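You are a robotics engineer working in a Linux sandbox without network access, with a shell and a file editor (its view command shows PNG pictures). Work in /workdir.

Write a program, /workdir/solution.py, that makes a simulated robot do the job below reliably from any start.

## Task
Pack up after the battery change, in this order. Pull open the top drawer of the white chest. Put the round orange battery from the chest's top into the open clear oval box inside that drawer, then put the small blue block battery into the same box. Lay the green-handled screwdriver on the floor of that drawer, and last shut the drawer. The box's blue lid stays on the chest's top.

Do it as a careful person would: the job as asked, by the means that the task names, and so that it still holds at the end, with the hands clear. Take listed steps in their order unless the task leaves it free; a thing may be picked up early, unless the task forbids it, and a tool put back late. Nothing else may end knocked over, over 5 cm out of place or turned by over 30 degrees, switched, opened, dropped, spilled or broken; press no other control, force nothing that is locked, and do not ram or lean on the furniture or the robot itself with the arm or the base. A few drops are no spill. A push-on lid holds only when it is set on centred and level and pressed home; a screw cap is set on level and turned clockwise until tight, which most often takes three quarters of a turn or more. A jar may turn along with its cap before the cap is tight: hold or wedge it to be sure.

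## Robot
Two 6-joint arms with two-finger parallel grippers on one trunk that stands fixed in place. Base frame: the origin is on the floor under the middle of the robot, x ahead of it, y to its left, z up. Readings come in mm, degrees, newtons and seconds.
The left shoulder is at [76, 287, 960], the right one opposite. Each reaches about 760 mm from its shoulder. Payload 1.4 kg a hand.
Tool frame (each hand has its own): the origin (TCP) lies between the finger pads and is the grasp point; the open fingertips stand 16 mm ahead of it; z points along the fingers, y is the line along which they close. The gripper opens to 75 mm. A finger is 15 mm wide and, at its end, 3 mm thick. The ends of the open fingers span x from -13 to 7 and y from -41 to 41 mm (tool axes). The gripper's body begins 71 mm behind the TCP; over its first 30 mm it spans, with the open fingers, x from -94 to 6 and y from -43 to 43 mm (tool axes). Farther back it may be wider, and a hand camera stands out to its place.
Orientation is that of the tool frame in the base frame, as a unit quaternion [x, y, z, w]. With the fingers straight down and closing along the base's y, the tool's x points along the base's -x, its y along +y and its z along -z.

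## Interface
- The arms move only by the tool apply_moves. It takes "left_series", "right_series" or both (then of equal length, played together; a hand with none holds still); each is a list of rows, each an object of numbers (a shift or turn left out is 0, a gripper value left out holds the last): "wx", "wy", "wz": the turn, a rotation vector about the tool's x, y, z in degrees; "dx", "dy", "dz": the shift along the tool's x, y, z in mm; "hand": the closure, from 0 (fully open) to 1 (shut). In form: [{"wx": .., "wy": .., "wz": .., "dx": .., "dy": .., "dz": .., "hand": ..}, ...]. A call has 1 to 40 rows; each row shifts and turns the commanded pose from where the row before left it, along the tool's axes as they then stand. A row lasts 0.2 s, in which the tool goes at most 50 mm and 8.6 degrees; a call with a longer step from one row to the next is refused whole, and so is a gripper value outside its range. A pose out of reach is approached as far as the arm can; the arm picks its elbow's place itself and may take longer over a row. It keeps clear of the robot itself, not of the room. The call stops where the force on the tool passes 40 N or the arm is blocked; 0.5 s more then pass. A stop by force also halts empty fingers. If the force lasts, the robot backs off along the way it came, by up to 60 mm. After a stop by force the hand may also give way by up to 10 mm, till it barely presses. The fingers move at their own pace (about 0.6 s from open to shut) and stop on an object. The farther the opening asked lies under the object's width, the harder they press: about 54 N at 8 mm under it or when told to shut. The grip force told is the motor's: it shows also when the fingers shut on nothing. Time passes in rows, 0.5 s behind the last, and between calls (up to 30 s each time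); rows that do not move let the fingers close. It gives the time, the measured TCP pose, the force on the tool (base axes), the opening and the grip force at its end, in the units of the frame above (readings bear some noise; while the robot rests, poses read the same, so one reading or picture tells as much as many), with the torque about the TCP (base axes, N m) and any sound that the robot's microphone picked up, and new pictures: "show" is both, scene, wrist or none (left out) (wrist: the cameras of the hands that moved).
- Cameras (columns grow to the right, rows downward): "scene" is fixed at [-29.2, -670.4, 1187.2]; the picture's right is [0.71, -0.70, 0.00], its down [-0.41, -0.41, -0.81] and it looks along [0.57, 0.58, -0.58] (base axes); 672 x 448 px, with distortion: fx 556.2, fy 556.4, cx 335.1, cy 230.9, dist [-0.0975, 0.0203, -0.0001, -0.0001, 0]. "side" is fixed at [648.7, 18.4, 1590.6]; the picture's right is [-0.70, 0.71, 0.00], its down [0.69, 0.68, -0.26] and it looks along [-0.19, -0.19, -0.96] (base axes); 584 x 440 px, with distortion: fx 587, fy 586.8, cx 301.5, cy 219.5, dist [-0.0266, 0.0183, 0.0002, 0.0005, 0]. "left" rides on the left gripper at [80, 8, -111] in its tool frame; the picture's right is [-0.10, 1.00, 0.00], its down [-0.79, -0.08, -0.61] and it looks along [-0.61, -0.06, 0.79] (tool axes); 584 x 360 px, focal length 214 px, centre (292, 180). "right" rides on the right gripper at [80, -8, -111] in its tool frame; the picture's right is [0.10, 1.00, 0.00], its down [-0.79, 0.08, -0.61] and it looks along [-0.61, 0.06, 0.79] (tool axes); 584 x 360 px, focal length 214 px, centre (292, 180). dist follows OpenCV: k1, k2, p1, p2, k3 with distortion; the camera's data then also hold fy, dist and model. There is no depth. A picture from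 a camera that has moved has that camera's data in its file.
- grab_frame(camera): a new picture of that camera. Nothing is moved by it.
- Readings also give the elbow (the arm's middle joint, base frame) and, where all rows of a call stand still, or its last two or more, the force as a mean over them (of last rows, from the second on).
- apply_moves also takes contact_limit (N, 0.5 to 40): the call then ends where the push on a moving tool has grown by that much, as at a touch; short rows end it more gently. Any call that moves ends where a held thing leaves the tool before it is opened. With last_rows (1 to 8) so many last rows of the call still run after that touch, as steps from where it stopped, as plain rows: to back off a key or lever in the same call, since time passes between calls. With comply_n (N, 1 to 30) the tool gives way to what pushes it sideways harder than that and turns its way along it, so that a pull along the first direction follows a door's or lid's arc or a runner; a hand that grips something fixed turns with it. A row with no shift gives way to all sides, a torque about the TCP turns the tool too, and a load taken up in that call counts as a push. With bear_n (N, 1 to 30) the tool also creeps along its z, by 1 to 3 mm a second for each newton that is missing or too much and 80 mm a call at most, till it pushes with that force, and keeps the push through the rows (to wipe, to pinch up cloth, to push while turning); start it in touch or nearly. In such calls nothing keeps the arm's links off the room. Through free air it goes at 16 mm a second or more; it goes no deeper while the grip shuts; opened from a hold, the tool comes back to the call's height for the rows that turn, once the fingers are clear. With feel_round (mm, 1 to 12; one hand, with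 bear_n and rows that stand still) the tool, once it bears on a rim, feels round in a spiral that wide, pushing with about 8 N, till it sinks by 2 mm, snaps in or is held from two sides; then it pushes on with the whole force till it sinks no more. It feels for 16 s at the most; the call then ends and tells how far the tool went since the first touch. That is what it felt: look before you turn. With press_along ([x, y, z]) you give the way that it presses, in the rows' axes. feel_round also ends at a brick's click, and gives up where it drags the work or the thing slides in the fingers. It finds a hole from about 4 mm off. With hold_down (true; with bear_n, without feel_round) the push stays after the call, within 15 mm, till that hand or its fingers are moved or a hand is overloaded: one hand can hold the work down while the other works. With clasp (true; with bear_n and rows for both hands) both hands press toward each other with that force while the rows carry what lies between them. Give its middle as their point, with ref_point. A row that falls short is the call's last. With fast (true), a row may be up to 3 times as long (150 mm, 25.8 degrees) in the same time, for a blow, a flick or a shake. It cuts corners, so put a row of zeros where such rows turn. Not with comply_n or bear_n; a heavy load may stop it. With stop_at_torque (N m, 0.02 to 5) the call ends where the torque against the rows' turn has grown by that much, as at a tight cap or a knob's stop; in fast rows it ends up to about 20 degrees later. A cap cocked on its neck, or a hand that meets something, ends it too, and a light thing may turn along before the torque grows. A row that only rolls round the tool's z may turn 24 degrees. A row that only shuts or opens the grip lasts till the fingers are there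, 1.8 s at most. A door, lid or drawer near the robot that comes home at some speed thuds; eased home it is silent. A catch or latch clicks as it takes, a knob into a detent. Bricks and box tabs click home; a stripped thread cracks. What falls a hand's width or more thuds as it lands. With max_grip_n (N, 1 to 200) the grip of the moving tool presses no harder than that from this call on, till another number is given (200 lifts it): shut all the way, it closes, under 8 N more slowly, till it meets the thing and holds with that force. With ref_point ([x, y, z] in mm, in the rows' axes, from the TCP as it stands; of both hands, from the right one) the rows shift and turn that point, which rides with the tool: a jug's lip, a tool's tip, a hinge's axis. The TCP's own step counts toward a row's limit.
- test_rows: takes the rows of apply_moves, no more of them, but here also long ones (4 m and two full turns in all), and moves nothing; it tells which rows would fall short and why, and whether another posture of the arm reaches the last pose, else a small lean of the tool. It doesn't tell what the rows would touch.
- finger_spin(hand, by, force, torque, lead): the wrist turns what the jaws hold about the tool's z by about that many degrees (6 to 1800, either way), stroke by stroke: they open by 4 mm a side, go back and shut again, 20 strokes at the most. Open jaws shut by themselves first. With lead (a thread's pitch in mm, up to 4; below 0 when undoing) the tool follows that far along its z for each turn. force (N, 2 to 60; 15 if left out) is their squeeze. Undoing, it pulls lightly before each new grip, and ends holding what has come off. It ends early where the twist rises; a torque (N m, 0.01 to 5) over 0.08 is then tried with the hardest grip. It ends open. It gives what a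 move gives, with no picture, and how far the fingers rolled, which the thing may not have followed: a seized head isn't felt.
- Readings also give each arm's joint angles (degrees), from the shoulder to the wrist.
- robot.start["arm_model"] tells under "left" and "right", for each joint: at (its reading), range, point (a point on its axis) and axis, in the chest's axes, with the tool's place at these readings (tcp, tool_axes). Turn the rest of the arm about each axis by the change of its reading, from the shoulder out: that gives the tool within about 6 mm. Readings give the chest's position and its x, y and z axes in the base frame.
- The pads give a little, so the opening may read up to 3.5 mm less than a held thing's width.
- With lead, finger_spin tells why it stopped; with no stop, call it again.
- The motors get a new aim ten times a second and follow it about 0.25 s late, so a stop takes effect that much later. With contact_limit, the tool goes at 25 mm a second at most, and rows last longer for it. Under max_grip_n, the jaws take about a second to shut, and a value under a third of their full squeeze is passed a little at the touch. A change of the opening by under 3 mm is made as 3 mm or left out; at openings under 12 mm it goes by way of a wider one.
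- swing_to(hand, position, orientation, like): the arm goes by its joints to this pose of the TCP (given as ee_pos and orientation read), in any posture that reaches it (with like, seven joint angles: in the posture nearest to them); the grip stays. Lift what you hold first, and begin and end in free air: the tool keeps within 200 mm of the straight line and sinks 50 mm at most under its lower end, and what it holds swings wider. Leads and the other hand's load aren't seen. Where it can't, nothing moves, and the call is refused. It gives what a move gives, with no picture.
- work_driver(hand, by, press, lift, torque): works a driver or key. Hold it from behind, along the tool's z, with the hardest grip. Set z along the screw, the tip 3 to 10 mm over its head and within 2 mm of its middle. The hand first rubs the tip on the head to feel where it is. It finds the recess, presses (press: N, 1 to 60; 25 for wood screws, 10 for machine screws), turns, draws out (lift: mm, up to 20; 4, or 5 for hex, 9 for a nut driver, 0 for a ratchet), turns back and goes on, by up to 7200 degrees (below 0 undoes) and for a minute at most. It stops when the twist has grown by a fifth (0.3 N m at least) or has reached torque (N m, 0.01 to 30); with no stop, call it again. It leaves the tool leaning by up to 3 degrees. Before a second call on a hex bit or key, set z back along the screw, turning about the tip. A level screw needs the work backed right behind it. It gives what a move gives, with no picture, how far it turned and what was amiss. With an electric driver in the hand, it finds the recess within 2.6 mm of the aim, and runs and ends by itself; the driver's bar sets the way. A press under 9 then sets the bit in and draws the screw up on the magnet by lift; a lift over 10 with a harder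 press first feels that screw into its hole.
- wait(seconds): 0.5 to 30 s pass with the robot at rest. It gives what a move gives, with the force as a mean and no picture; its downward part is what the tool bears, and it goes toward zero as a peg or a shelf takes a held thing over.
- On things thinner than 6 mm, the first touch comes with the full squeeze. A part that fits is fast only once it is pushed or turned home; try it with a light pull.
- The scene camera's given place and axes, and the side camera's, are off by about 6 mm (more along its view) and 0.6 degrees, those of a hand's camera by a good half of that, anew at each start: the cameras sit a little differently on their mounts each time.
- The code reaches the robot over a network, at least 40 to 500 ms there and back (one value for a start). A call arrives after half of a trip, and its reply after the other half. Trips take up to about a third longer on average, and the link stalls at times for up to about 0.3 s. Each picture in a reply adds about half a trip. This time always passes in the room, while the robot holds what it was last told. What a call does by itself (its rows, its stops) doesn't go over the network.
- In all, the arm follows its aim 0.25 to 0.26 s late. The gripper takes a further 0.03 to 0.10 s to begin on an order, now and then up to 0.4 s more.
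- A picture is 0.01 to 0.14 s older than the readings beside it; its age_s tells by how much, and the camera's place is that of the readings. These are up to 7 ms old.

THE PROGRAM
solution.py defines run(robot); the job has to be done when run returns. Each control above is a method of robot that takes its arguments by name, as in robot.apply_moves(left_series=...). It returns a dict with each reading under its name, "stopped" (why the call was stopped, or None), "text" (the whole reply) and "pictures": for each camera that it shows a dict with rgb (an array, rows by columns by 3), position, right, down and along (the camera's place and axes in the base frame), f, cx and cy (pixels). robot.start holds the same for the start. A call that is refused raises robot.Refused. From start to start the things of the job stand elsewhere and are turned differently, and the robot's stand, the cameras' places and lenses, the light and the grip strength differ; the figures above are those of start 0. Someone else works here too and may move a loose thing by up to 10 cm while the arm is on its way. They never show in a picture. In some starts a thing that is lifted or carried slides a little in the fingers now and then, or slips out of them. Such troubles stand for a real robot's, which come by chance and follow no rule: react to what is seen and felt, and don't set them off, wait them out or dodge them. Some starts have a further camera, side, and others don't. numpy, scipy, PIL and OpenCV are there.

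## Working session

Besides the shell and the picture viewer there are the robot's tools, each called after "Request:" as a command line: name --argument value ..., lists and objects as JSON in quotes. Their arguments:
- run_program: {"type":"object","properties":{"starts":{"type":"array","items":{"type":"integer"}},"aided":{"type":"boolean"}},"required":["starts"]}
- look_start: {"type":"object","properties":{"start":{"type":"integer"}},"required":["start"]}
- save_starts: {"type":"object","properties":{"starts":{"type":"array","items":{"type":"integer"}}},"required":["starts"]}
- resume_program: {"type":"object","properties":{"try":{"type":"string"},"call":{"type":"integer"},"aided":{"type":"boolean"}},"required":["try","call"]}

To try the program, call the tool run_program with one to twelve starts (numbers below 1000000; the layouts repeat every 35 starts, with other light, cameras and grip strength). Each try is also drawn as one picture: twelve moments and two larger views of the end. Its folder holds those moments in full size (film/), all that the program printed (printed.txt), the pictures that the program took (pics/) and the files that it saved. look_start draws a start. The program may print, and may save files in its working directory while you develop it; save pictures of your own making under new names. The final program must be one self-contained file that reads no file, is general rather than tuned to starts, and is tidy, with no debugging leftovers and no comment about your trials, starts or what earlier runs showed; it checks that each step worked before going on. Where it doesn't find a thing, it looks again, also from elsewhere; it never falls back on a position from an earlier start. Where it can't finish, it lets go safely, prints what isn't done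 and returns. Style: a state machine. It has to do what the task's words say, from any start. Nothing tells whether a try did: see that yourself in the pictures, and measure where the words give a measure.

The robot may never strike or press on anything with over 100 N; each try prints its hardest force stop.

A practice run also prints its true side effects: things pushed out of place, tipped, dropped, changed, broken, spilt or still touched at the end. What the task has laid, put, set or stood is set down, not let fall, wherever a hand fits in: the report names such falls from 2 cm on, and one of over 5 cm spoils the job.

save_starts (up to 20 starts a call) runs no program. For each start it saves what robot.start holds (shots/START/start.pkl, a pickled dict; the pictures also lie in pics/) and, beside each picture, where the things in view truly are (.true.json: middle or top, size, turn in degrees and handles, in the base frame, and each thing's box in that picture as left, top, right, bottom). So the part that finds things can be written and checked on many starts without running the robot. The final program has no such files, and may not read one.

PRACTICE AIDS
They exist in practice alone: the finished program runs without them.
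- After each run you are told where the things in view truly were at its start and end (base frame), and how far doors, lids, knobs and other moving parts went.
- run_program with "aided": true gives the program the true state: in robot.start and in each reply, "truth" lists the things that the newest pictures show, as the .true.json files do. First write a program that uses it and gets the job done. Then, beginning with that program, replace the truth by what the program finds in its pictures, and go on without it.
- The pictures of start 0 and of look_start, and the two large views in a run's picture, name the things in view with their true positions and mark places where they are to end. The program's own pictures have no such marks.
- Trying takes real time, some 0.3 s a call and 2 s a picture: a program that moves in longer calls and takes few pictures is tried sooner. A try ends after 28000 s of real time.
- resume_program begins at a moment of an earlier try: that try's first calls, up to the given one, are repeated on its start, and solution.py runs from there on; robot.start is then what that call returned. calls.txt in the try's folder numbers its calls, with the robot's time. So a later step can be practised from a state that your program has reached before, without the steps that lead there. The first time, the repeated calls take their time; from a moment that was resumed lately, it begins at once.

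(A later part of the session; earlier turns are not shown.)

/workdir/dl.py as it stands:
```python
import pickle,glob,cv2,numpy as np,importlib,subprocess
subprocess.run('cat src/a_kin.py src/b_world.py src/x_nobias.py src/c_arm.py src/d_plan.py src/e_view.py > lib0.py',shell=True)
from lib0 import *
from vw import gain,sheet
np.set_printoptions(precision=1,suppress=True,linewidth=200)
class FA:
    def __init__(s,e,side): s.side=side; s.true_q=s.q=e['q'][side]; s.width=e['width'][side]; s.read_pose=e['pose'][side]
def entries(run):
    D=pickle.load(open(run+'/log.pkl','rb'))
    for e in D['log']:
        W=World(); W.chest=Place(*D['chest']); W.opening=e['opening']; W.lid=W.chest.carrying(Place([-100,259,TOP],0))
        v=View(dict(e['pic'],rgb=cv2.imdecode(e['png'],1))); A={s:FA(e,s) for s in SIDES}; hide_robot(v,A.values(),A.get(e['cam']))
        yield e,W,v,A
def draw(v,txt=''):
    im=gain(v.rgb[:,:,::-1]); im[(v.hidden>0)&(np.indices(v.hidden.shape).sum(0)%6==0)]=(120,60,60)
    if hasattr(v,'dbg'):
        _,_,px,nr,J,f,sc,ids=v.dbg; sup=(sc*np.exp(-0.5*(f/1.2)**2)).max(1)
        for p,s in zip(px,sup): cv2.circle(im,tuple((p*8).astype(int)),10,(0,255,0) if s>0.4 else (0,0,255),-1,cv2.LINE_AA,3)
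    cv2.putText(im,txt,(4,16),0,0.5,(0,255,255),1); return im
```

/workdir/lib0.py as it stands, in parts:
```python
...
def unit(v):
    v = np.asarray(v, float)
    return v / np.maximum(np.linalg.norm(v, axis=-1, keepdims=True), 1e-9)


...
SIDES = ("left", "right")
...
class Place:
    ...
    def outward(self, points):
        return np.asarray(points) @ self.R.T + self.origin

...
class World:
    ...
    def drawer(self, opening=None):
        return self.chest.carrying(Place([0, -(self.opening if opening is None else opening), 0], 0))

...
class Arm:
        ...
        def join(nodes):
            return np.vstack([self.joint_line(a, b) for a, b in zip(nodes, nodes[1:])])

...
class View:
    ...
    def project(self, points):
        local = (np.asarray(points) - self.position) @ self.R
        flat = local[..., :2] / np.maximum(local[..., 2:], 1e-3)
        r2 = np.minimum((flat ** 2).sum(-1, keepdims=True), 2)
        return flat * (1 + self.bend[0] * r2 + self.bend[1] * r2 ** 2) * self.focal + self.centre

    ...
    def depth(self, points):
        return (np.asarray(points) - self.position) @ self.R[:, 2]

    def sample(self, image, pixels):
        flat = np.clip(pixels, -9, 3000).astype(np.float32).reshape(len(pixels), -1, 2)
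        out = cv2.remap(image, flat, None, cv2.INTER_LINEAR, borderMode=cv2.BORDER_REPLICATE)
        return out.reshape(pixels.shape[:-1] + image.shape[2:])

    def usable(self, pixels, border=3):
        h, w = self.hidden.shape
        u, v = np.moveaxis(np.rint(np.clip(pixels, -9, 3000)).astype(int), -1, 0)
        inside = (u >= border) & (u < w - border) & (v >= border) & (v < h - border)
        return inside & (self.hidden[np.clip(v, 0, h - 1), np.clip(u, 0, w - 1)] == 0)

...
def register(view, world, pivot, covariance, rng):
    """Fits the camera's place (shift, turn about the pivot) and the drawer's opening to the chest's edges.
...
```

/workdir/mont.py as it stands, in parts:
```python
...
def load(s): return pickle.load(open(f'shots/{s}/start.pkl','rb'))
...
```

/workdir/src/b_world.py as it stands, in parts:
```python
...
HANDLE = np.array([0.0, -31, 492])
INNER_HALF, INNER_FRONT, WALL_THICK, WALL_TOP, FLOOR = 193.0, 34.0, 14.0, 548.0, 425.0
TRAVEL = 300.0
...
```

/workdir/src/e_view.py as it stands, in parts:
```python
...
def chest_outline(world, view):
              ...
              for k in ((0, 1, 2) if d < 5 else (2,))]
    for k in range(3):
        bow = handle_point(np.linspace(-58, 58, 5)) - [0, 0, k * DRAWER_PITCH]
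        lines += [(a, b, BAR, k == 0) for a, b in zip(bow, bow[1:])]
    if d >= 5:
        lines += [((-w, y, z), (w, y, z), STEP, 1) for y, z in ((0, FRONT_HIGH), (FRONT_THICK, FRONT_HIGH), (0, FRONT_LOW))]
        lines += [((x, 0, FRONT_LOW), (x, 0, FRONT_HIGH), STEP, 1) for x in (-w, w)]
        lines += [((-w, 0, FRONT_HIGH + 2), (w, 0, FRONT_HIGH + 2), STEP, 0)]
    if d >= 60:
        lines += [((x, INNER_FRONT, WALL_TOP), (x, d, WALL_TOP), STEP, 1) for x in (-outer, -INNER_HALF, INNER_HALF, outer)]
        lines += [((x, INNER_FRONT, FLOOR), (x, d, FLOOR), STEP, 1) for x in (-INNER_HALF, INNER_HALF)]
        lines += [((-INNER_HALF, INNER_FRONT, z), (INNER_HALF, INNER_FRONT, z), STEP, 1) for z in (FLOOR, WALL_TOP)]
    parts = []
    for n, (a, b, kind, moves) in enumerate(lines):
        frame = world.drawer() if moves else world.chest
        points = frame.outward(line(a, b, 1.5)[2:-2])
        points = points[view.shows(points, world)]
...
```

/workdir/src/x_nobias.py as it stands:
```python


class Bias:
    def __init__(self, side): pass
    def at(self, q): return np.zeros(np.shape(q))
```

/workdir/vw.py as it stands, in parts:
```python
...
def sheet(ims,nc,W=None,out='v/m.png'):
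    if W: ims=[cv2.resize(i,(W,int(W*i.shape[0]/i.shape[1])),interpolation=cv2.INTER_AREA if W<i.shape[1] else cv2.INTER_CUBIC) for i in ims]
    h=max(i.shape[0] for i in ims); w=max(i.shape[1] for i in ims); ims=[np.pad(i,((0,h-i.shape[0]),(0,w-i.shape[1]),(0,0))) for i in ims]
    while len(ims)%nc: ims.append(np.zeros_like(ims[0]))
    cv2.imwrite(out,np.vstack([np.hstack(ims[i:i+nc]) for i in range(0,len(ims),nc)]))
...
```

View /workdir/v/m.png

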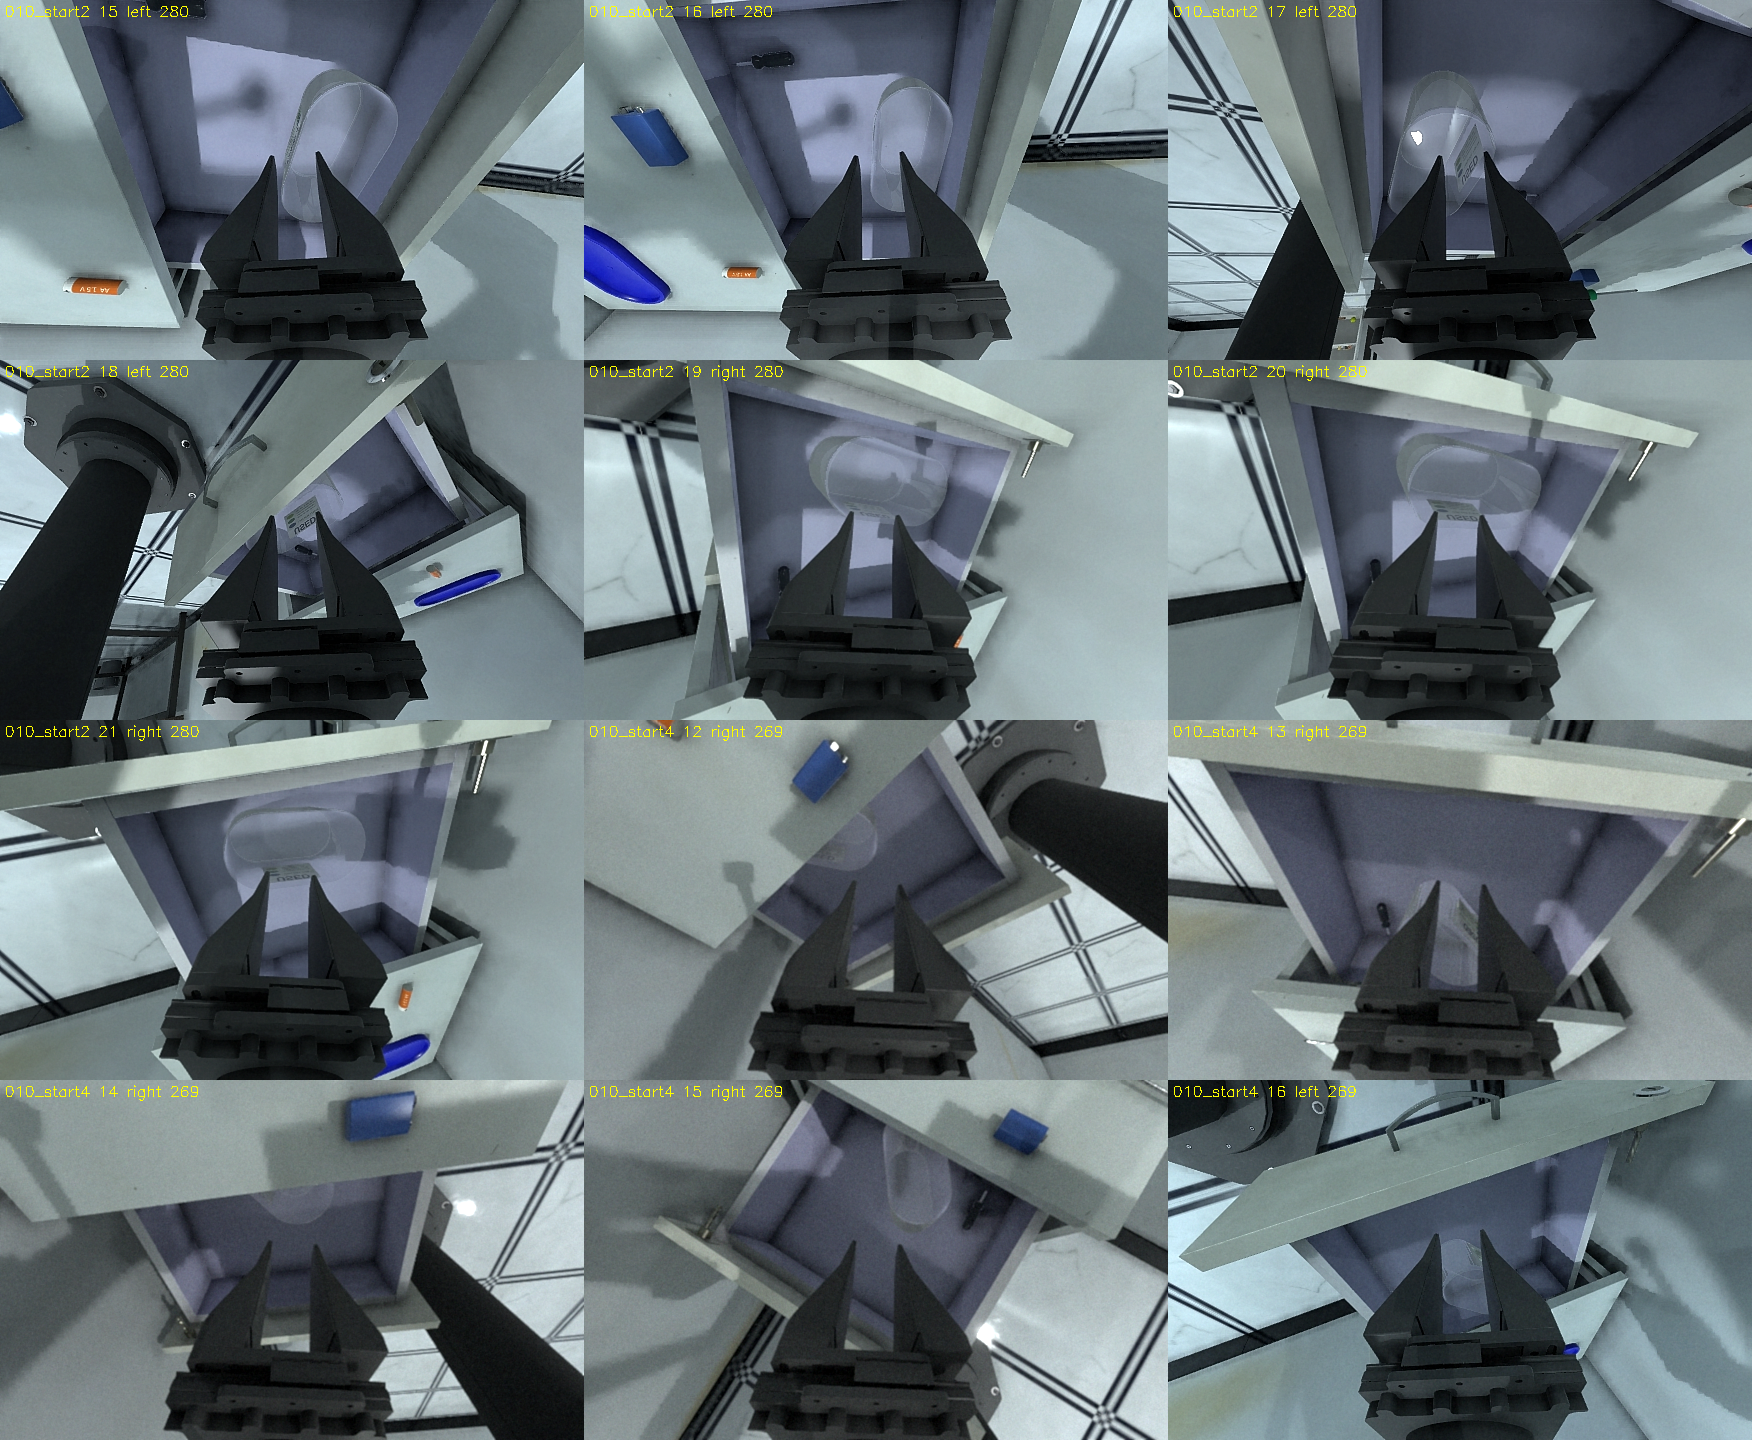

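```bash
cd /workdir && cat > regall.py <<'EOF'
from dl import *
import time,sys,os
from multiprocessing import Pool
def job(run):
    out=[]; rng=np.random.default_rng(0)
    for k,(e,W,v,A) in enumerate(entries(run)):
        if e['cam'] in A: pivot=A[e['cam']].read_pose[0]; cov=np.diag([8,8,8,3,3,3,0.3])**2
        else: pivot=v.position; cov=np.diag([6,6,6,.6,.6,.6,0.3])**2
        c,I,sup=register(v,W,pivot,cov,rng)
        out.append(dict(run=run,k=k,cam=e['cam'],tag=e['tag'],c=c,I=I,n=len(sup),sup=sup.mean() if len(sup) else 0,position=v.position,R=v.R,q=e['q'],aim=e['aim'],pose=e['pose'],opening=e['opening'],width=e['width']))
    return out
if __name__=='__main__':
    runs=sorted(os.path.dirname(f) for f in glob.glob('runs/*/log.pkl') if f.split('/')[1][:3]>='009')
    with Pool(2) as p: R=p.map(job,runs,1)
    pickle.dump(dict(zip(runs,R)),open('reg.pkl','wb'))
    for r in R: print(r[0]['run'],' '.join(f"{x['sup']:.2f}" for x in r))
EOF
export OMP_NUM_THREADS=1 OPENBLAS_NUM_THREADS=1; time python3 regall.py
```

```text
runs/009_start17 0.69 0.89 0.82 0.72 0.63 0.87 0.66 0.80 0.66 0.78 0.72 0.65 0.88 0.74 0.66 0.80 0.61 0.77 0.73 0.69 0.68 0.72 0.72 0.64
runs/009_start21 0.00 0.88 0.58 0.73 0.51 0.63 0.49 0.60 0.86 0.87 0.72 0.73 0.94 0.70 0.82 0.60 0.66 0.68 0.61 0.61 0.59 0.70 0.73 0.74
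runs/009_start32 0.00 0.77 0.81 0.55 0.61 0.79 0.58 0.87 0.86 0.83 0.76 0.67 0.98 0.74 0.93 0.73 0.79 0.90 0.79 0.52 0.72 0.62 0.67 0.61 0.71 0.68 0.69 0.64
runs/010_start0 0.74 0.68 0.73 0.50 0.57 0.42 0.45 0.81 0.71 0.79 0.61 0.65 0.68 0.74 0.73 0.76 0.46 0.69 0.50 0.79 0.68 0.78 0.74 0.51
runs/010_start1 0.65 0.83 0.59 0.62 0.45 0.52 0.57 0.78 0.65 0.75 0.70 0.66 0.61 0.58 0.60 0.66 0.58 0.65 0.60 0.68 0.51 0.62 0.58 0.65
runs/010_start10 0.00 0.92 0.74 0.57 0.78 0.54 0.52 0.88 0.87 0.90 0.79 0.74 0.92 0.78 0.91 0.64 0.70 0.67 0.64 0.78 0.68 0.74 0.73 0.62
runs/010_start11 0.72 0.84 0.79 0.56 0.52 0.61 0.84 0.79 0.66 0.79 0.71 0.73 0.85 0.75 0.80 0.58 0.49 0.74 0.67 0.56 0.76 0.71 0.74 0.57
runs/010_start2 0.87 0.75 0.79 0.72 0.60 0.70 0.45 0.86 0.81 0.73 0.78 0.69 0.86 0.63 0.68 0.74 0.74 0.76 0.76 0.52 0.71 0.63 0.65 0.65
runs/010_start3 0.89 0.65 0.81 0.60 0.63 0.45 0.51 0.86 0.82 0.78 0.67 0.70 0.77 0.74 0.59 0.62 0.62 0.71 0.71 0.53 0.69 0.68 0.73 0.66
runs/010_start4 0.00 0.62 0.85 0.85 0.47 0.86 0.85 0.74 0.63 0.93 0.75 0.89 0.65 0.53 0.67 0.67 0.59 0.72 0.69 0.75 0.73
runs/010_start5 0.84 0.86 0.81 0.47 0.58 0.70 0.56 0.85 0.86 0.80 0.64 0.72 0.66 0.65 0.78 0.64 0.86 0.66 0.76 0.56 0.63 0.71 0.65 0.56
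runs/010_start6 0.83 0.67 0.60 0.58 0.59 0.48 0.51 0.86 0.83 0.76 0.67 0.64 0.77 0.65 0.78 0.65 0.64 0.62 0.57 0.51 0.70 0.63 0.66 0.62
runs/010_start7 0.80 0.61 0.78 0.53 0.56 0.43 0.49 0.81 0.76 0.74 0.68 0.64 0.66 0.81 0.67 0.49 0.65 0.52 0.75 0.57 0.77 0.51 0.78 0.51
runs/010_start8 0.87 0.86 0.84 0.49 0.57 0.70 0.65 0.83 0.87 0.69 0.71 0.64 0.77 0.77 0.72 0.68 0.72 0.61 0.55 0.51 0.72 0.68 0.77 0.66
runs/010_start9 0.00 0.90 0.80 0.79 0.66 0.54 0.51 0.86 0.86 0.84 0.78 0.76 0.87 0.80 0.84 0.71 0.62 0.83 0.75 0.71 0.85 0.83 0.79 0.78
real	0m22.648s
user	0m43.161s
sys	0m0.331s
```

```bash
cd /workdir && cat > vote.py <<'EOF'
from dl import *
import sys
REG=pickle.load(open('reg.pkl','rb'))
# heat maps in drawer frame
def heat(along,urange,vrange,trange,step=1.0,drawer=True):
    axes=[a for a in range(3) if a!=along]
    U,V=np.meshgrid(np.arange(*urange,step),np.arange(*vrange,step)); acc=np.zeros(U.shape); cnt=np.zeros(U.shape)
    for run,(e,W,v,A),r in VIEWS:
        if drawer and e['opening']<200: continue
        F=W.drawer() if drawer else W.chest
        g=v.grad; tot=np.zeros(U.shape); n=np.zeros(U.shape)
        for t in np.linspace(*trange,9):
            P=np.zeros(U.shape+(3,)); P[...,axes[0]]=U; P[...,axes[1]]=V; P[...,along]=t; P=F.outward(P)
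            px=v.project(P); d=unit(v.project(P+F.R[:,along])-px); ok=v.usable(px)&(v.depth(P)>30)
            gx=v.sample(g[0],px); gy=v.sample(g[1],px)
            a=np.abs(gx*d[...,1]-gy*d[...,0]); b=np.abs(gx*d[...,0]+gy*d[...,1]); s=np.maximum(a-2*b,0)/0.03
            tot+=ok*s**2/(1+s**2); n+=ok
        acc+=tot; cnt+=n
    return acc/np.maximum(cnt,20),U,V
VIEWS=[]
for run in REG:
    for x,r in zip(entries(run),REG[run]):
        e,W,v,A=x
        if e['cam'] in A and r['sup']>0.55 and r['n']>80 and e['opening']>200:
            v.position,v.R=r['position'],r['R']; L=v.log[...,0]
            v.grad=[cv2.Sobel(L,cv2.CV_32F,1,0)/8,cv2.Sobel(L,cv2.CV_32F,0,1)/8]; v.rgb=v.log=None; VIEWS.append((run,x,r))
print(len(VIEWS))
ims=[]
for name,args in (('y: x,z left',(1,(-250,-160),(395,615),(50,250))),('y: x,z right',(1,(160,250),(395,615),(50,250))),('x: y,z',(0,(-45,60),(395,615),(-170,170)))):
    H,U,V=heat(*args)
    im=cv2.applyColorMap(np.clip(H/H.max()*255,0,255).astype(np.uint8),cv2.COLORMAP_INFERNO)[::-1]; im=cv2.resize(im,None,fx=4,fy=4,interpolation=cv2.INTER_CUBIC)
    pk=(H==ndimage.maximum_filter(H,7))&(H>0.45*H.max())
    print(name,[(U[i,j],V[i,j],round(H[i,j],2)) for i,j in zip(*np.nonzero(pk))]); ims.append(im)
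sheet(ims,3)
EOF
python3 vote.py | sed 's/np.float64//g'
```

```text
89
y: x,z left [((-244.0), (494.0), (0.33)), ((-232.0), (502.0), (0.27)), ((-223.0), (519.0), (0.36)), ((-197.0), (522.0), (0.3)), ((-215.0), (525.0), (0.37)), ((-189.0), (530.0), (0.32)), ((-205.0), (531.0), (0.4)), ((-177.0), (546.0), (0.43)), ((-193.0), (547.0), (0.51)), ((-167.0), (560.0), (0.28)), ((-173.0), (571.0), (0.24)), ((-163.0), (585.0), (0.24))]
y: x,z right [((197.0), (403.0), (0.42)), ((194.0), (418.0), (0.45)), ((193.0), (425.0), (0.45)), ((214.0), (479.0), (0.31)), ((201.0), (503.0), (0.3)), ((213.0), (515.0), (0.37)), ((213.0), (529.0), (0.3)), ((186.0), (531.0), (0.36)), ((177.0), (547.0), (0.38)), ((193.0), (548.0), (0.63))]
x: y,z [((35.0), (426.0), (0.43)), ((37.0), (435.0), (0.38)), ((37.0), (441.0), (0.37)), ((17.0), (531.0), (0.44)), ((36.0), (533.0), (0.4)), ((22.0), (545.0), (0.35)), ((0.0), (584.0), (0.66)), ((18.0), (584.0), (0.76))]
```

View /workdir/v/m.png

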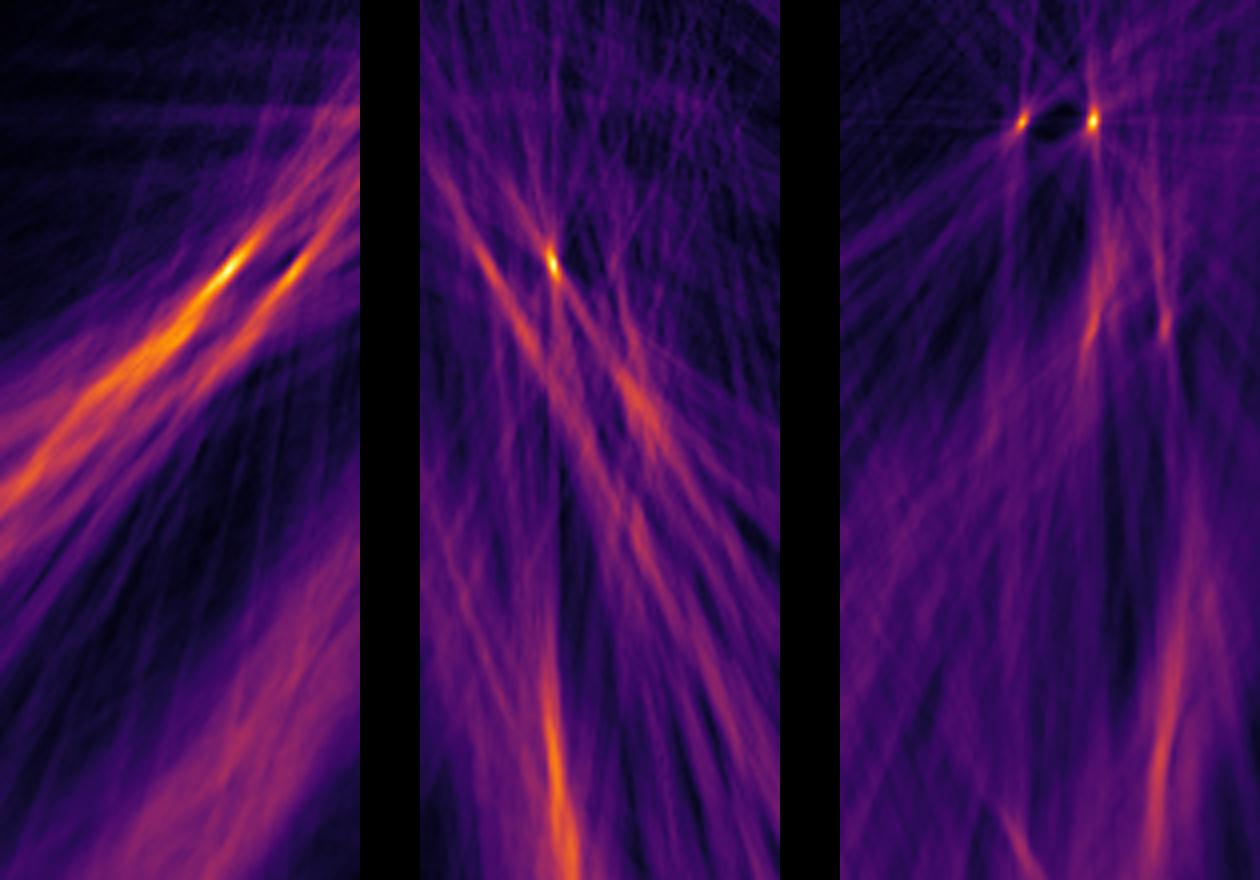

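```bash
cd /workdir && export OMP_NUM_THREADS=1 OPENBLAS_NUM_THREADS=1; cp src/e_view.py /tmp/e_view.bak && sed -i 's/    if d >= 60:/    if d >= 600:/' src/e_view.py && sed -i 's/193.0, 34.0, 14.0, 548.0, 425.0/189.0, 36.0, 18.0, 532.0, 425.0/' src/b_world.py && python3 regall.py >/dev/null && python3 vote.py | sed 's/np.float64//g'; cp /tmp/e_view.bak src/e_view.py
```

```text
84
y: x,z left [((-250.0), (494.0), (0.3)), ((-231.0), (506.0), (0.41)), ((-243.0), (512.0), (0.26)), ((-203.0), (533.0), (0.56)), ((-185.0), (533.0), (0.48)), ((-175.0), (549.0), (0.36)), ((-162.0), (555.0), (0.27)), ((-161.0), (567.0), (0.29))]
y: x,z right [((209.0), (395.0), (0.23)), ((194.0), (396.0), (0.34)), ((185.0), (398.0), (0.28)), ((208.0), (400.0), (0.22)), ((189.0), (402.0), (0.32)), ((195.0), (404.0), (0.33)), ((203.0), (406.0), (0.23)), ((184.0), (408.0), (0.32)), ((207.0), (409.0), (0.22)), ((181.0), (418.0), (0.32)), ((196.0), (418.0), (0.27)), ((206.0), (418.0), (0.23)), ((185.0), (419.0), (0.34)), ((249.0), (421.0), (0.23)), ((180.0), (423.0), (0.31)), ((205.0), (423.0), (0.23)), ((183.0), (440.0), (0.36)), ((201.0), (442.0), (0.22)), ((235.0), (446.0), (0.27)), ((200.0), (449.0), (0.23)), ((231.0), (453.0), (0.27)), ((238.0), (461.0), (0.22)), ((175.0), (462.0), (0.27)), ((169.0), (464.0), (0.23)), ((223.0), (466.0), (0.22)), ((171.0), (472.0), (0.24)), ((242.0), (472.0), (0.27)), ((177.0), (473.0), (0.23)), ((218.0), (475.0), (0.25)), ((239.0), (478.0), (0.27)), ((215.0), (482.0), (0.26)), ((229.0), (486.0), (0.23)), ((236.0), (488.0), (0.25)), ((212.0), (489.0), (0.27)), ((206.0), (492.0), (0.24)), ((221.0), (494.0), (0.23)), ((207.0), (499.0), (0.28)), ((226.0), (499.0), (0.3)), ((232.0), (502.0), (0.22)), ((202.0), (505.0), (0.23)), ((210.0), (505.0), (0.26)), ((223.0),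 (505.0), (0.3)), ((206.0), (509.0), (0.25)), ((211.0), (512.0), (0.27)), ((199.0), (513.0), (0.24)), ((216.0), (513.0), (0.3)), ((222.0), (513.0), (0.26)), ((227.0), (515.0), (0.23)), ((212.0), (520.0), (0.33)), ((219.0), (521.0), (0.25)), ((208.0), (522.0), (0.33)), ((204.0), (526.0), (0.32)), ((218.0), (526.0), (0.24)), ((209.0), (527.0), (0.33)), ((202.0), (534.0), (0.38)), ((184.0), (535.0), (0.47)), ((195.0), (540.0), (0.25)), ((188.0), (548.0), (0.23)), ((176.0), (552.0), (0.27)), ((169.0), (565.0), (0.24)), ((183.0), (568.0), (0.24)), ((166.0), (570.0), (0.23)), ((164.0), (576.0), (0.22)), ((174.0), (585.0), (0.22))]
x: y,z [((35.0), (427.0), (0.38)), ((18.0), (533.0), (0.42)), ((36.0), (533.0), (0.44)), ((0.0), (584.0), (0.64)), ((18.0), (584.0), (0.81))]
```

View /workdir/v/m.png

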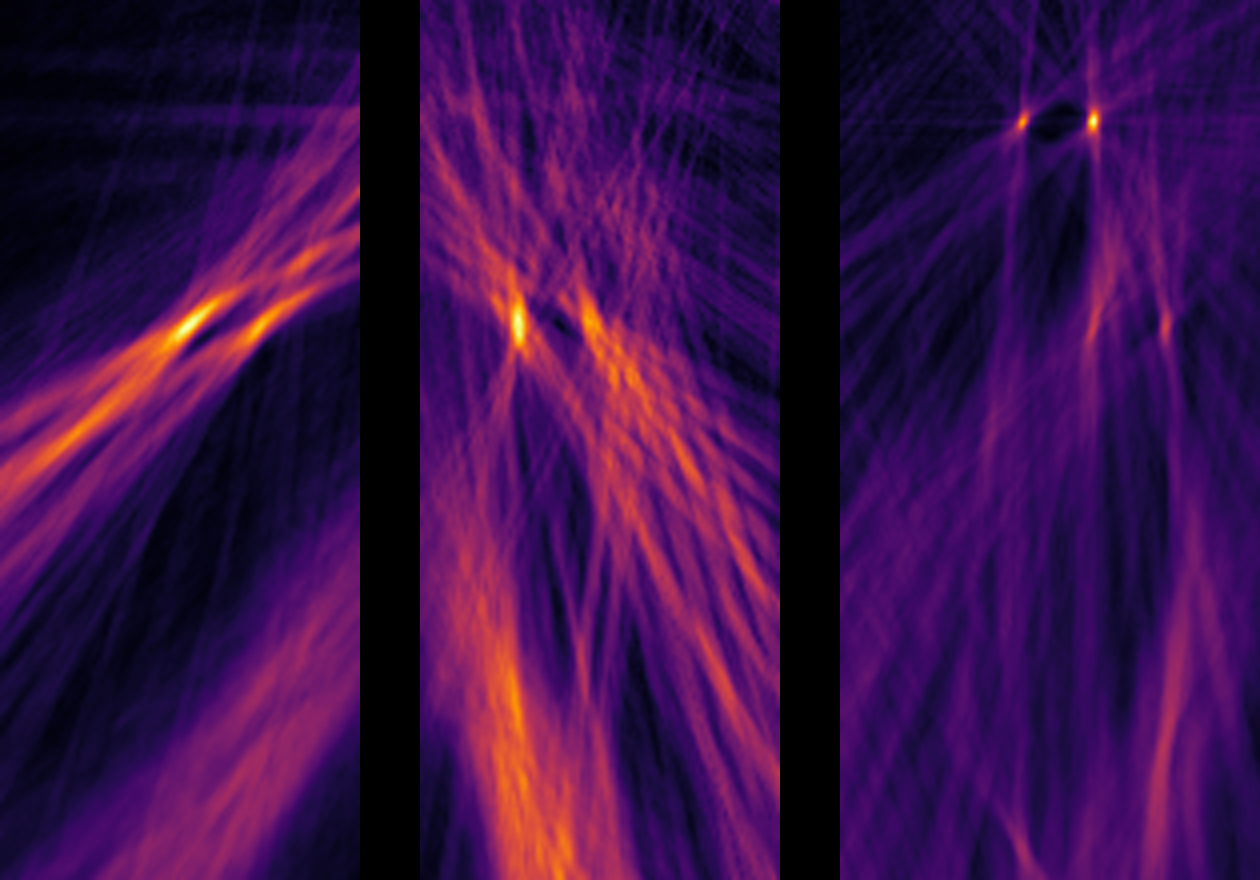

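```bash
cd /workdir && export OMP_NUM_THREADS=1 OPENBLAS_NUM_THREADS=1; sed -i 's/189.0, 36.0, 18.0, 532.0, 425.0/184.0, 36.0, 18.3, 533.5, 425.0/' src/b_world.py && python3 regall.py && cat > t5.py <<'EOF'
from dl import *
REG=pickle.load(open('reg.pkl','rb'))
for run in ['runs/010_start0','runs/010_start2','runs/010_start9']:
  for cam in SIDES:
    print(run,cam)
    for r in REG[run]:
        if r['cam']==cam and r['n']>30:
            C=np.linalg.inv(r['I']+np.diag([8,8,8,3,3,3,0.3])**-0 *0+np.diag(1/np.array([8,8,8,3,3,3,.3])**2)); p,R=r['pose'][cam]
            print(r['k'],r['tag'][:6].ljust(6),'q',r['q'][cam].round(0),'d',r['c'][:3],'w',r['c'][3:6],'tool w',R.T@r['c'][3:6],'sd',np.sqrt(np.diag(C))[:3].max().round(1),r['n'],round(r['sup'],2))
EOF
python3 t5.py
```

```text
runs/009_start17 0.69 0.89 0.82 0.72 0.63 0.87 0.66 0.80 0.66 0.78 0.72 0.65 0.88 0.77 0.73 0.82 0.82 0.77 0.73 0.78 0.80 0.80 0.75 0.76
runs/009_start21 0.00 0.88 0.58 0.73 0.51 0.63 0.49 0.60 0.86 0.87 0.72 0.73 0.94 0.77 0.82 0.80 0.74 0.82 0.72 0.75 0.83 0.78 0.80 0.85
runs/009_start32 0.00 0.77 0.81 0.55 0.61 0.79 0.58 0.87 0.86 0.83 0.76 0.67 0.98 0.75 0.93 0.73 0.79 0.90 0.79 0.63 0.82 0.77 0.82 0.80 0.86 0.79 0.74 0.76
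runs/010_start0 0.74 0.68 0.73 0.50 0.57 0.42 0.45 0.81 0.71 0.79 0.61 0.65 0.68 0.74 0.73 0.76 0.46 0.69 0.50 0.79 0.68 0.78 0.74 0.51
runs/010_start1 0.65 0.83 0.59 0.62 0.45 0.52 0.57 0.78 0.65 0.75 0.70 0.66 0.61 0.74 0.60 0.68 0.74 0.70 0.77 0.74 0.70 0.72 0.73 0.71
runs/010_start10 0.00 0.92 0.74 0.57 0.78 0.54 0.52 0.88 0.87 0.90 0.79 0.74 0.92 0.84 0.91 0.82 0.77 0.78 0.77 0.87 0.72 0.83 0.81 0.78
runs/010_start11 0.72 0.84 0.79 0.56 0.52 0.61 0.84 0.79 0.66 0.79 0.71 0.73 0.85 0.77 0.81 0.74 0.75 0.79 0.81 0.76 0.81 0.85 0.77 0.65
runs/010_start2 0.87 0.75 0.79 0.72 0.60 0.70 0.45 0.86 0.81 0.73 0.78 0.69 0.86 0.77 0.68 0.78 0.78 0.90 0.83 0.82 0.88 0.82 0.79 0.76
runs/010_start3 0.89 0.65 0.81 0.60 0.63 0.45 0.51 0.86 0.82 0.78 0.67 0.70 0.77 0.80 0.60 0.77 0.77 0.78 0.84 0.83 0.85 0.79 0.80 0.79
runs/010_start4 0.00 0.62 0.85 0.85 0.47 0.86 0.85 0.74 0.63 0.93 0.82 0.89 0.81 0.72 0.78 0.80 0.73 0.78 0.85 0.83 0.79
runs/010_start5 0.84 0.86 0.81 0.47 0.58 0.70 0.56 0.85 0.86 0.80 0.64 0.72 0.66 0.77 0.78 0.81 0.86 0.78 0.80 0.81 0.77 0.74 0.77 0.73
runs/010_start6 0.83 0.67 0.60 0.58 0.59 0.48 0.51 0.86 0.83 0.76 0.67 0.64 0.77 0.77 0.78 0.81 0.73 0.70 0.77 0.83 0.83 0.78 0.78 0.76
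runs/010_start7 0.80 0.61 0.78 0.53 0.56 0.43 0.49 0.81 0.76 0.74 0.68 0.64 0.66 0.81 0.67 0.49 0.65 0.52 0.75 0.57 0.77 0.51 0.78 0.51
runs/010_start8 0.87 0.86 0.84 0.49 0.57 0.70 0.65 0.83 0.87 0.69 0.71 0.64 0.77 0.81 0.72 0.79 0.81 0.81 0.68 0.78 0.80 0.84 0.81 0.73
runs/010_start9 0.00 0.90 0.80 0.79 0.66 0.54 0.51 0.86 0.86 0.84 0.78 0.76 0.87 0.80 0.84 0.71 0.62 0.83 0.75 0.71 0.85 0.83 0.79 0.78
runs/010_start0 left
0 park   q [ -5. -26. 110.  74.  90.   0.] d [-1.7 -0.9  4.2] w [-0.6 -6.1 -0.6] tool w [ 1.3 -6.1  0.2] sd 3.9 157 0.74
4 top    q [ 54.  78.  55.  14. 126. -51.] d [-8.8 -3.3  2.6] w [-4.3 -2.  -1.3] tool w [-2.3 -3.7 -2.3] sd 1.6 209 0.57
5 top    q [ 45.  66.  62.  17.  90. 107.] d [-5.1 -5.1 10.5] w [-3.2 -3.  -1.6] tool w [3.9 2.3 1.2] sd 1.3 168 0.42
6 top    q [ 52.  84.  45.  13. 120. -81.] d [-1.9 -1.3  2.6] w [-3.9 -2.2 -0.8] tool w [-3.7 -1.6 -2.1] sd 1.2 214 0.45
10 handle q [ 35.  97.  64. -20.  74. -98.] d [-4.6 -1.8 14.6] w [-3.1 -3.9 -0.8] tool w [-4.8 -0.1  1.8] sd 1.2 191 0.61
11 athand q [ 36. 106.  48. -14.  74. -97.] d [-5.9 -3.8 11. ] w [-3.2 -3.9 -0.7] tool w [-4.8 -0.   1.7] sd 1.6 150 0.65
12 pulled q [  25.  102.  120.  -78.   67. -107.] d [ 2.8 -4.1 14.6] w [-3.5 -5.3 -2. ] tool w [-5.7 -0.3  3.4] sd 3.6 124 0.68
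14 releas q [  22.  100.  128.  -79.   66. -110.] d [ 2.4 -3.2 13.5] w [-3.2 -5.4 -1.8] tool w [-5.5  0.1  3.5] sd 4.0 118 0.73
15 drawer q [44. 80. 60. 10. 90. 57.] d [-4.6 -6.5  6. ] w [-3.5 -3.1 -0.5] tool w [ 4.2 -2.1  0.2] sd 0.9 160 0.76
16 drawer q [  46.   85.   45.   15.  115. -106.] d [ 1.9 -0.1  4.4] w [-3.6 -2.2 -0.9] tool w [-4.  -0.2 -1.5] sd 1.3 189 0.46
17 drawer q [ 37.  80.  54.  20.  96. -51.] d [ 0.1 -5.6  1.1] w [-3.9 -3.1 -1.1] tool w [-2.7 -4.3 -0.1] sd 1.3 200 0.69
18 drawer q [48. 91. 28. 33. 95. 80.] d [ 8.2 -5.6 -0.7] w [-3.5 -2.4  0.1] tool w [ 4.2 -0.3 -0.7] sd 0.8 168 0.5
runs/010_start0 right
1 park   q [-40. -25. 110.  75.  90.  -0.] d [-1.5  9.6 -4.2] w [ 1.3  2.2 -3.8] tool w [1.7 2.5 3.5] sd 3.1 124 0.68
7 top    q [  12.   60.   87.   10.   89. -108.] d [-3.6 -6.2 -6.3] w [-1.7  2.4 -3.9] tool w [-3.3  1.8  3.2] sd 0.6 106 0.81
8 top    q [14. 74. 30. 76. 92.  3.] d [-6.1 -4.2 -5.9] w [-3.   1.6 -4. ] tool w [2.6 2.3 4. ] sd 1.4 114 0.71
9 top    q [ 26.  69.  88.  -4. 118. -93.] d [-1.2 -7.9 -4.7] w [-1.5  0.4 -3.7] tool w [-2.4  2.6  1.9] sd 0.6 127 0.79
19 drawer q [ 16.  62. 122. -42. 109. -72.] d [-2.6 -6.7 -5.7] w [ 0.4  1.3 -3.6] tool w [-1.6  2.2  2.7] sd 0.9 104 0.79
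20 drawer q [ 27.  62. 110. -18. 124. -52.] d [ 3.7 -0.5 -5.4] w [-1.1 -0.2 -3.9] tool w [0.1 3.3 2.3] sd 1.1 121 0.68
21 drawer q [ 26.  76.  53.  46. 106.  53.] d [ 2.7 -1.2 -3.7] w [-2.6  0.3 -3.2] tool w [ 3.2 -0.6  2.5] sd 1.3 245 0.78
runs/010_start2 left
0 park   q [-40. -25. 110.  75.  90.  -1.] d [-0.9 -3.7 -1.2] w [-1.6  0.3 -0.2] tool w [ 1.1  1.3 -0.2] sd 5.1 106 0.87
4 top    q [ 45.  74.  61.  13. 122. -60.] d [ 0.1  8.4 -5.2] w [ 0.8  1.9 -0.5] tool w [1.9 0.  1. ] sd 1.4 213 0.6
5 top    q [ 44.  66.  84.  -8. 120. -61.] d [-1.8  6.8 -7.2] w [ 0.9  1.9 -0.8] tool w [ 1.9 -0.1  1.2] sd 1.6 194 0.7
6 top    q [ 31.  83.  55.   2.  84. -98.] d [-1.9  6.8 -7.4] w [ 1.1  2.1 -0.4] tool w [ 2.3 -0.7 -0.1] sd 0.8 216 0.45
10 handle q [ 20.  96.  70. -27.  83.  71.] d [ 2.7  5.6 -3.7] w [0.6 1.4 0.7] tool w [-1.5 -0.  -0.6] sd 2.0 137 0.78
11 athand q [ 20. 108.  48. -17.  84.  71.] d [ 4.4  9.2 -3.8] w [-0.   1.8  0.5] tool w [-1.4  0.7 -1. ] sd 1.6 125 0.69
12 pulled q [ -9.  98. 114. -68.  65.  43.] d [ -7.6 -10.3  -3.7] w [-2.4 -1.2 -0.3] tool w [ 2.5  0.6 -0.8] sd 2.9 57 0.86
14 releas q [-13.  94. 122. -68.  64.  43.] d [ 3.6 -2.   0.1] w [-0.   0.6  0.1] tool w [-0.5  0.3 -0.3] sd 3.8 147 0.68
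15 drawer q [24. 79. 63. 38. 90. 84.] d [-0.3  3.6  0.3] w [0.6 1.2 0.2] tool w [-1.3  0.1 -0.2] sd 1.9 191 0.78
16 drawer q [25. 66. 81. 31. 86. 71.] d [-4.2  1.6 -0.2] w [0.7 1.  0.5] tool w [-1.2  0.2 -0.6] sd 0.6 237 0.78
17 drawer q [  12.   78.   71.   28.   77. -103.] d [-4.6  4.3  0.1] w [0.  2.  0.1] tool w [ 1.8 -0.8 -0.6] sd 0.4 157 0.9
18 drawer q [ -1.  50. 116.   3.  74. -87.] d [-7.7 -2.6 -1.8] w [-0.7  1.8 -0. ] tool w [ 1.8 -0.6 -0.6] sd 0.7 229 0.83
runs/010_start2 right
1 park   q [-40. -25. 110.  75.  90.  -0.] d [ 0.7 10.2 -2. ] w [ 2.3  2.5 -0.8] tool w [0.1 3.4 0.8] sd 3.3 109 0.75
7 top    q [ 22.  74.  57.  27.  93. -98.] d [-0.9 -6.4 -8.3] w [-2.   3.6 -0.9] tool w [-4.2  0.2  0.4] sd 0.7 101 0.86
8 top    q [ 34.  86.  45.  25. 122. -84.] d [ 2.3 -8.1 -8. ] w [-2.3  3.  -0.8] tool w [-3.5  0.9 -1.5] sd 0.6 123 0.81
9 top    q [ 20.  50. 117. -31.  95. -96.] d [ -1.1  -3.2 -13.6] w [-1.6  3.5 -0.8] tool w [-3.9  0.4  0. ] sd 1.1 104 0.73
19 drawer q [ 38.  68.  93. -11.  73.  79.] d [ 4.6 -7.9 -9.2] w [-2.4  2.9 -0.8] tool w [3.4 0.2 1.7] sd 0.4 243 0.82
20 drawer q [45. 69. 88. -4. 85. 85.] d [  5.2  -9.4 -10.5] w [-2.6  2.4 -0.8] tool w [ 3.5 -0.2  1. ] sd 0.6 245 0.88
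21 drawer q [ 44.  74.  67.  20.  82. 101.] d [ -0.1 -10.  -10.9] w [-2.5  2.  -0.6] tool w [ 2.9 -1.2  0.9] sd 0.9 265 0.82
runs/010_start9 left
4 top    q [52. 77. 55. 15. 84. 65.] d [ 0.8 19.1 -1.3] w [1.2 2.  1.2] tool w [-1.8  0.9 -1.7] sd 1.8 117 0.66
5 top    q [46. 84. 43. 23. 69. 59.] d [ 4.4 -2.3  2.6] w [2.9 2.2 2.5] tool w [-3.1 -0.1 -3.1] sd 1.9 188 0.54
6 top    q [ 70.  87.  38.  29. 130. -62.] d [ 6.3 21.  -2.6] w [0.4 1.9 1.1] tool w [ 2.1  0.  -0.6] sd 1.4 246 0.51
10 handle q [ 41.  98.  69. -36.  85.  54.] d [-1.4 20.7 -2. ] w [-0.   2.5  1.3] tool w [-1.3  1.  -2.3] sd 3.1 116 0.78
11 athand q [ 41. 105.  56. -30.  84.  54.] d [ 2.5 21.2 -2.2] w [0.1 2.7 1.1] tool w [-1.4  1.4 -2.1] sd 2.9 110 0.76
12 pulled q [  4.  98.  90. -46.  59.  26.] d [-5.9 10.6  4.2] w [-2.   2.2  1. ] tool w [ 0.7  1.1 -2.8] sd 5.2 101 0.87
14 releas q [  2.  93. 100. -51.  57.  24.] d [-5.   9.4  4.9] w [-2.   2.2  1. ] tool w [ 0.7  1.1 -2.9] sd 5.6 103 0.84
15 drawer q [ 48.  84.  35.  40.  88. -59.] d [ 1.6 22.7  1.4] w [0.4 2.3 2. ] tool w [ 1.9  0.3 -2.5] sd 1.7 255 0.71
16 drawer q [48. 77. 70. -1. 68. 89.] d [ 3.5 16.8  1.8] w [1.8 2.6 0.8] tool w [-2.5  0.2 -2.2] sd 0.8 184 0.62
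17 drawer q [63. 92. 21. 41. 94. 96.] d [-0.5 13.8 -0.1] w [2.3 1.6 2.2] tool w [-2.9 -0.9 -2. ] sd 1.3 116 0.83
18 drawer q [ 51.  81.  46.  34.  89. -36.] d [-0.3 22.1  1.1] w [0.6 2.1 1.9] tool w [ 1.5  1.1 -2.3] sd 1.4 256 0.75
runs/010_start9 right
1 park   q [-20. -25. 110.  75.  90.   0.] d [-1.  -4.3  1.8] w [-0.3 -3.8  0.7] tool w [-1.2 -3.7 -0.3] sd 5.7 63 0.9
7 top    q [  6.  32. 110.  39.  91.  -4.] d [ 4.1 -5.9  1.3] w [ 2.4 -3.4  0. ] tool w [-1.7 -3.8  0. ] sd 2.3 85 0.86
8 top    q [ 24.  56. 137. -42. 118. -95.] d [ 2.   4.  11.3] w [ 1.3 -1.6  0.6] tool w [ 1.9 -0.6  0.7] sd 1.5 58 0.86
9 top    q [  9.  57.  95.  27.  94. -38.] d [2.9 0.6 4.9] w [ 0.7 -1.9  1.1] tool w [ 0.9 -1.9 -1. ] sd 0.7 110 0.84
19 drawer q [ -2.  68.  76.  42.  95. -54.] d [ 5.6 -1.8  6.3] w [ 0.6 -1.2  0.2] tool w [ 0.6 -1.2 -0.2] sd 0.7 126 0.71
20 drawer q [-14.  68.  74.  45.  66.  73.] d [-7.8 -0.3 -0.1] w [-0.2 -4.3  0.4] tool w [-3.8 -0.2 -2.2] sd 1.1 114 0.85
21 drawer q [  4.  57.  88.  42. 100. -23.] d [ 4.5 -6.  -1.5] w [ 2.7 -3.3  0.1] tool w [-0.8 -4.2  0.2] sd 0.9 105 0.83
```

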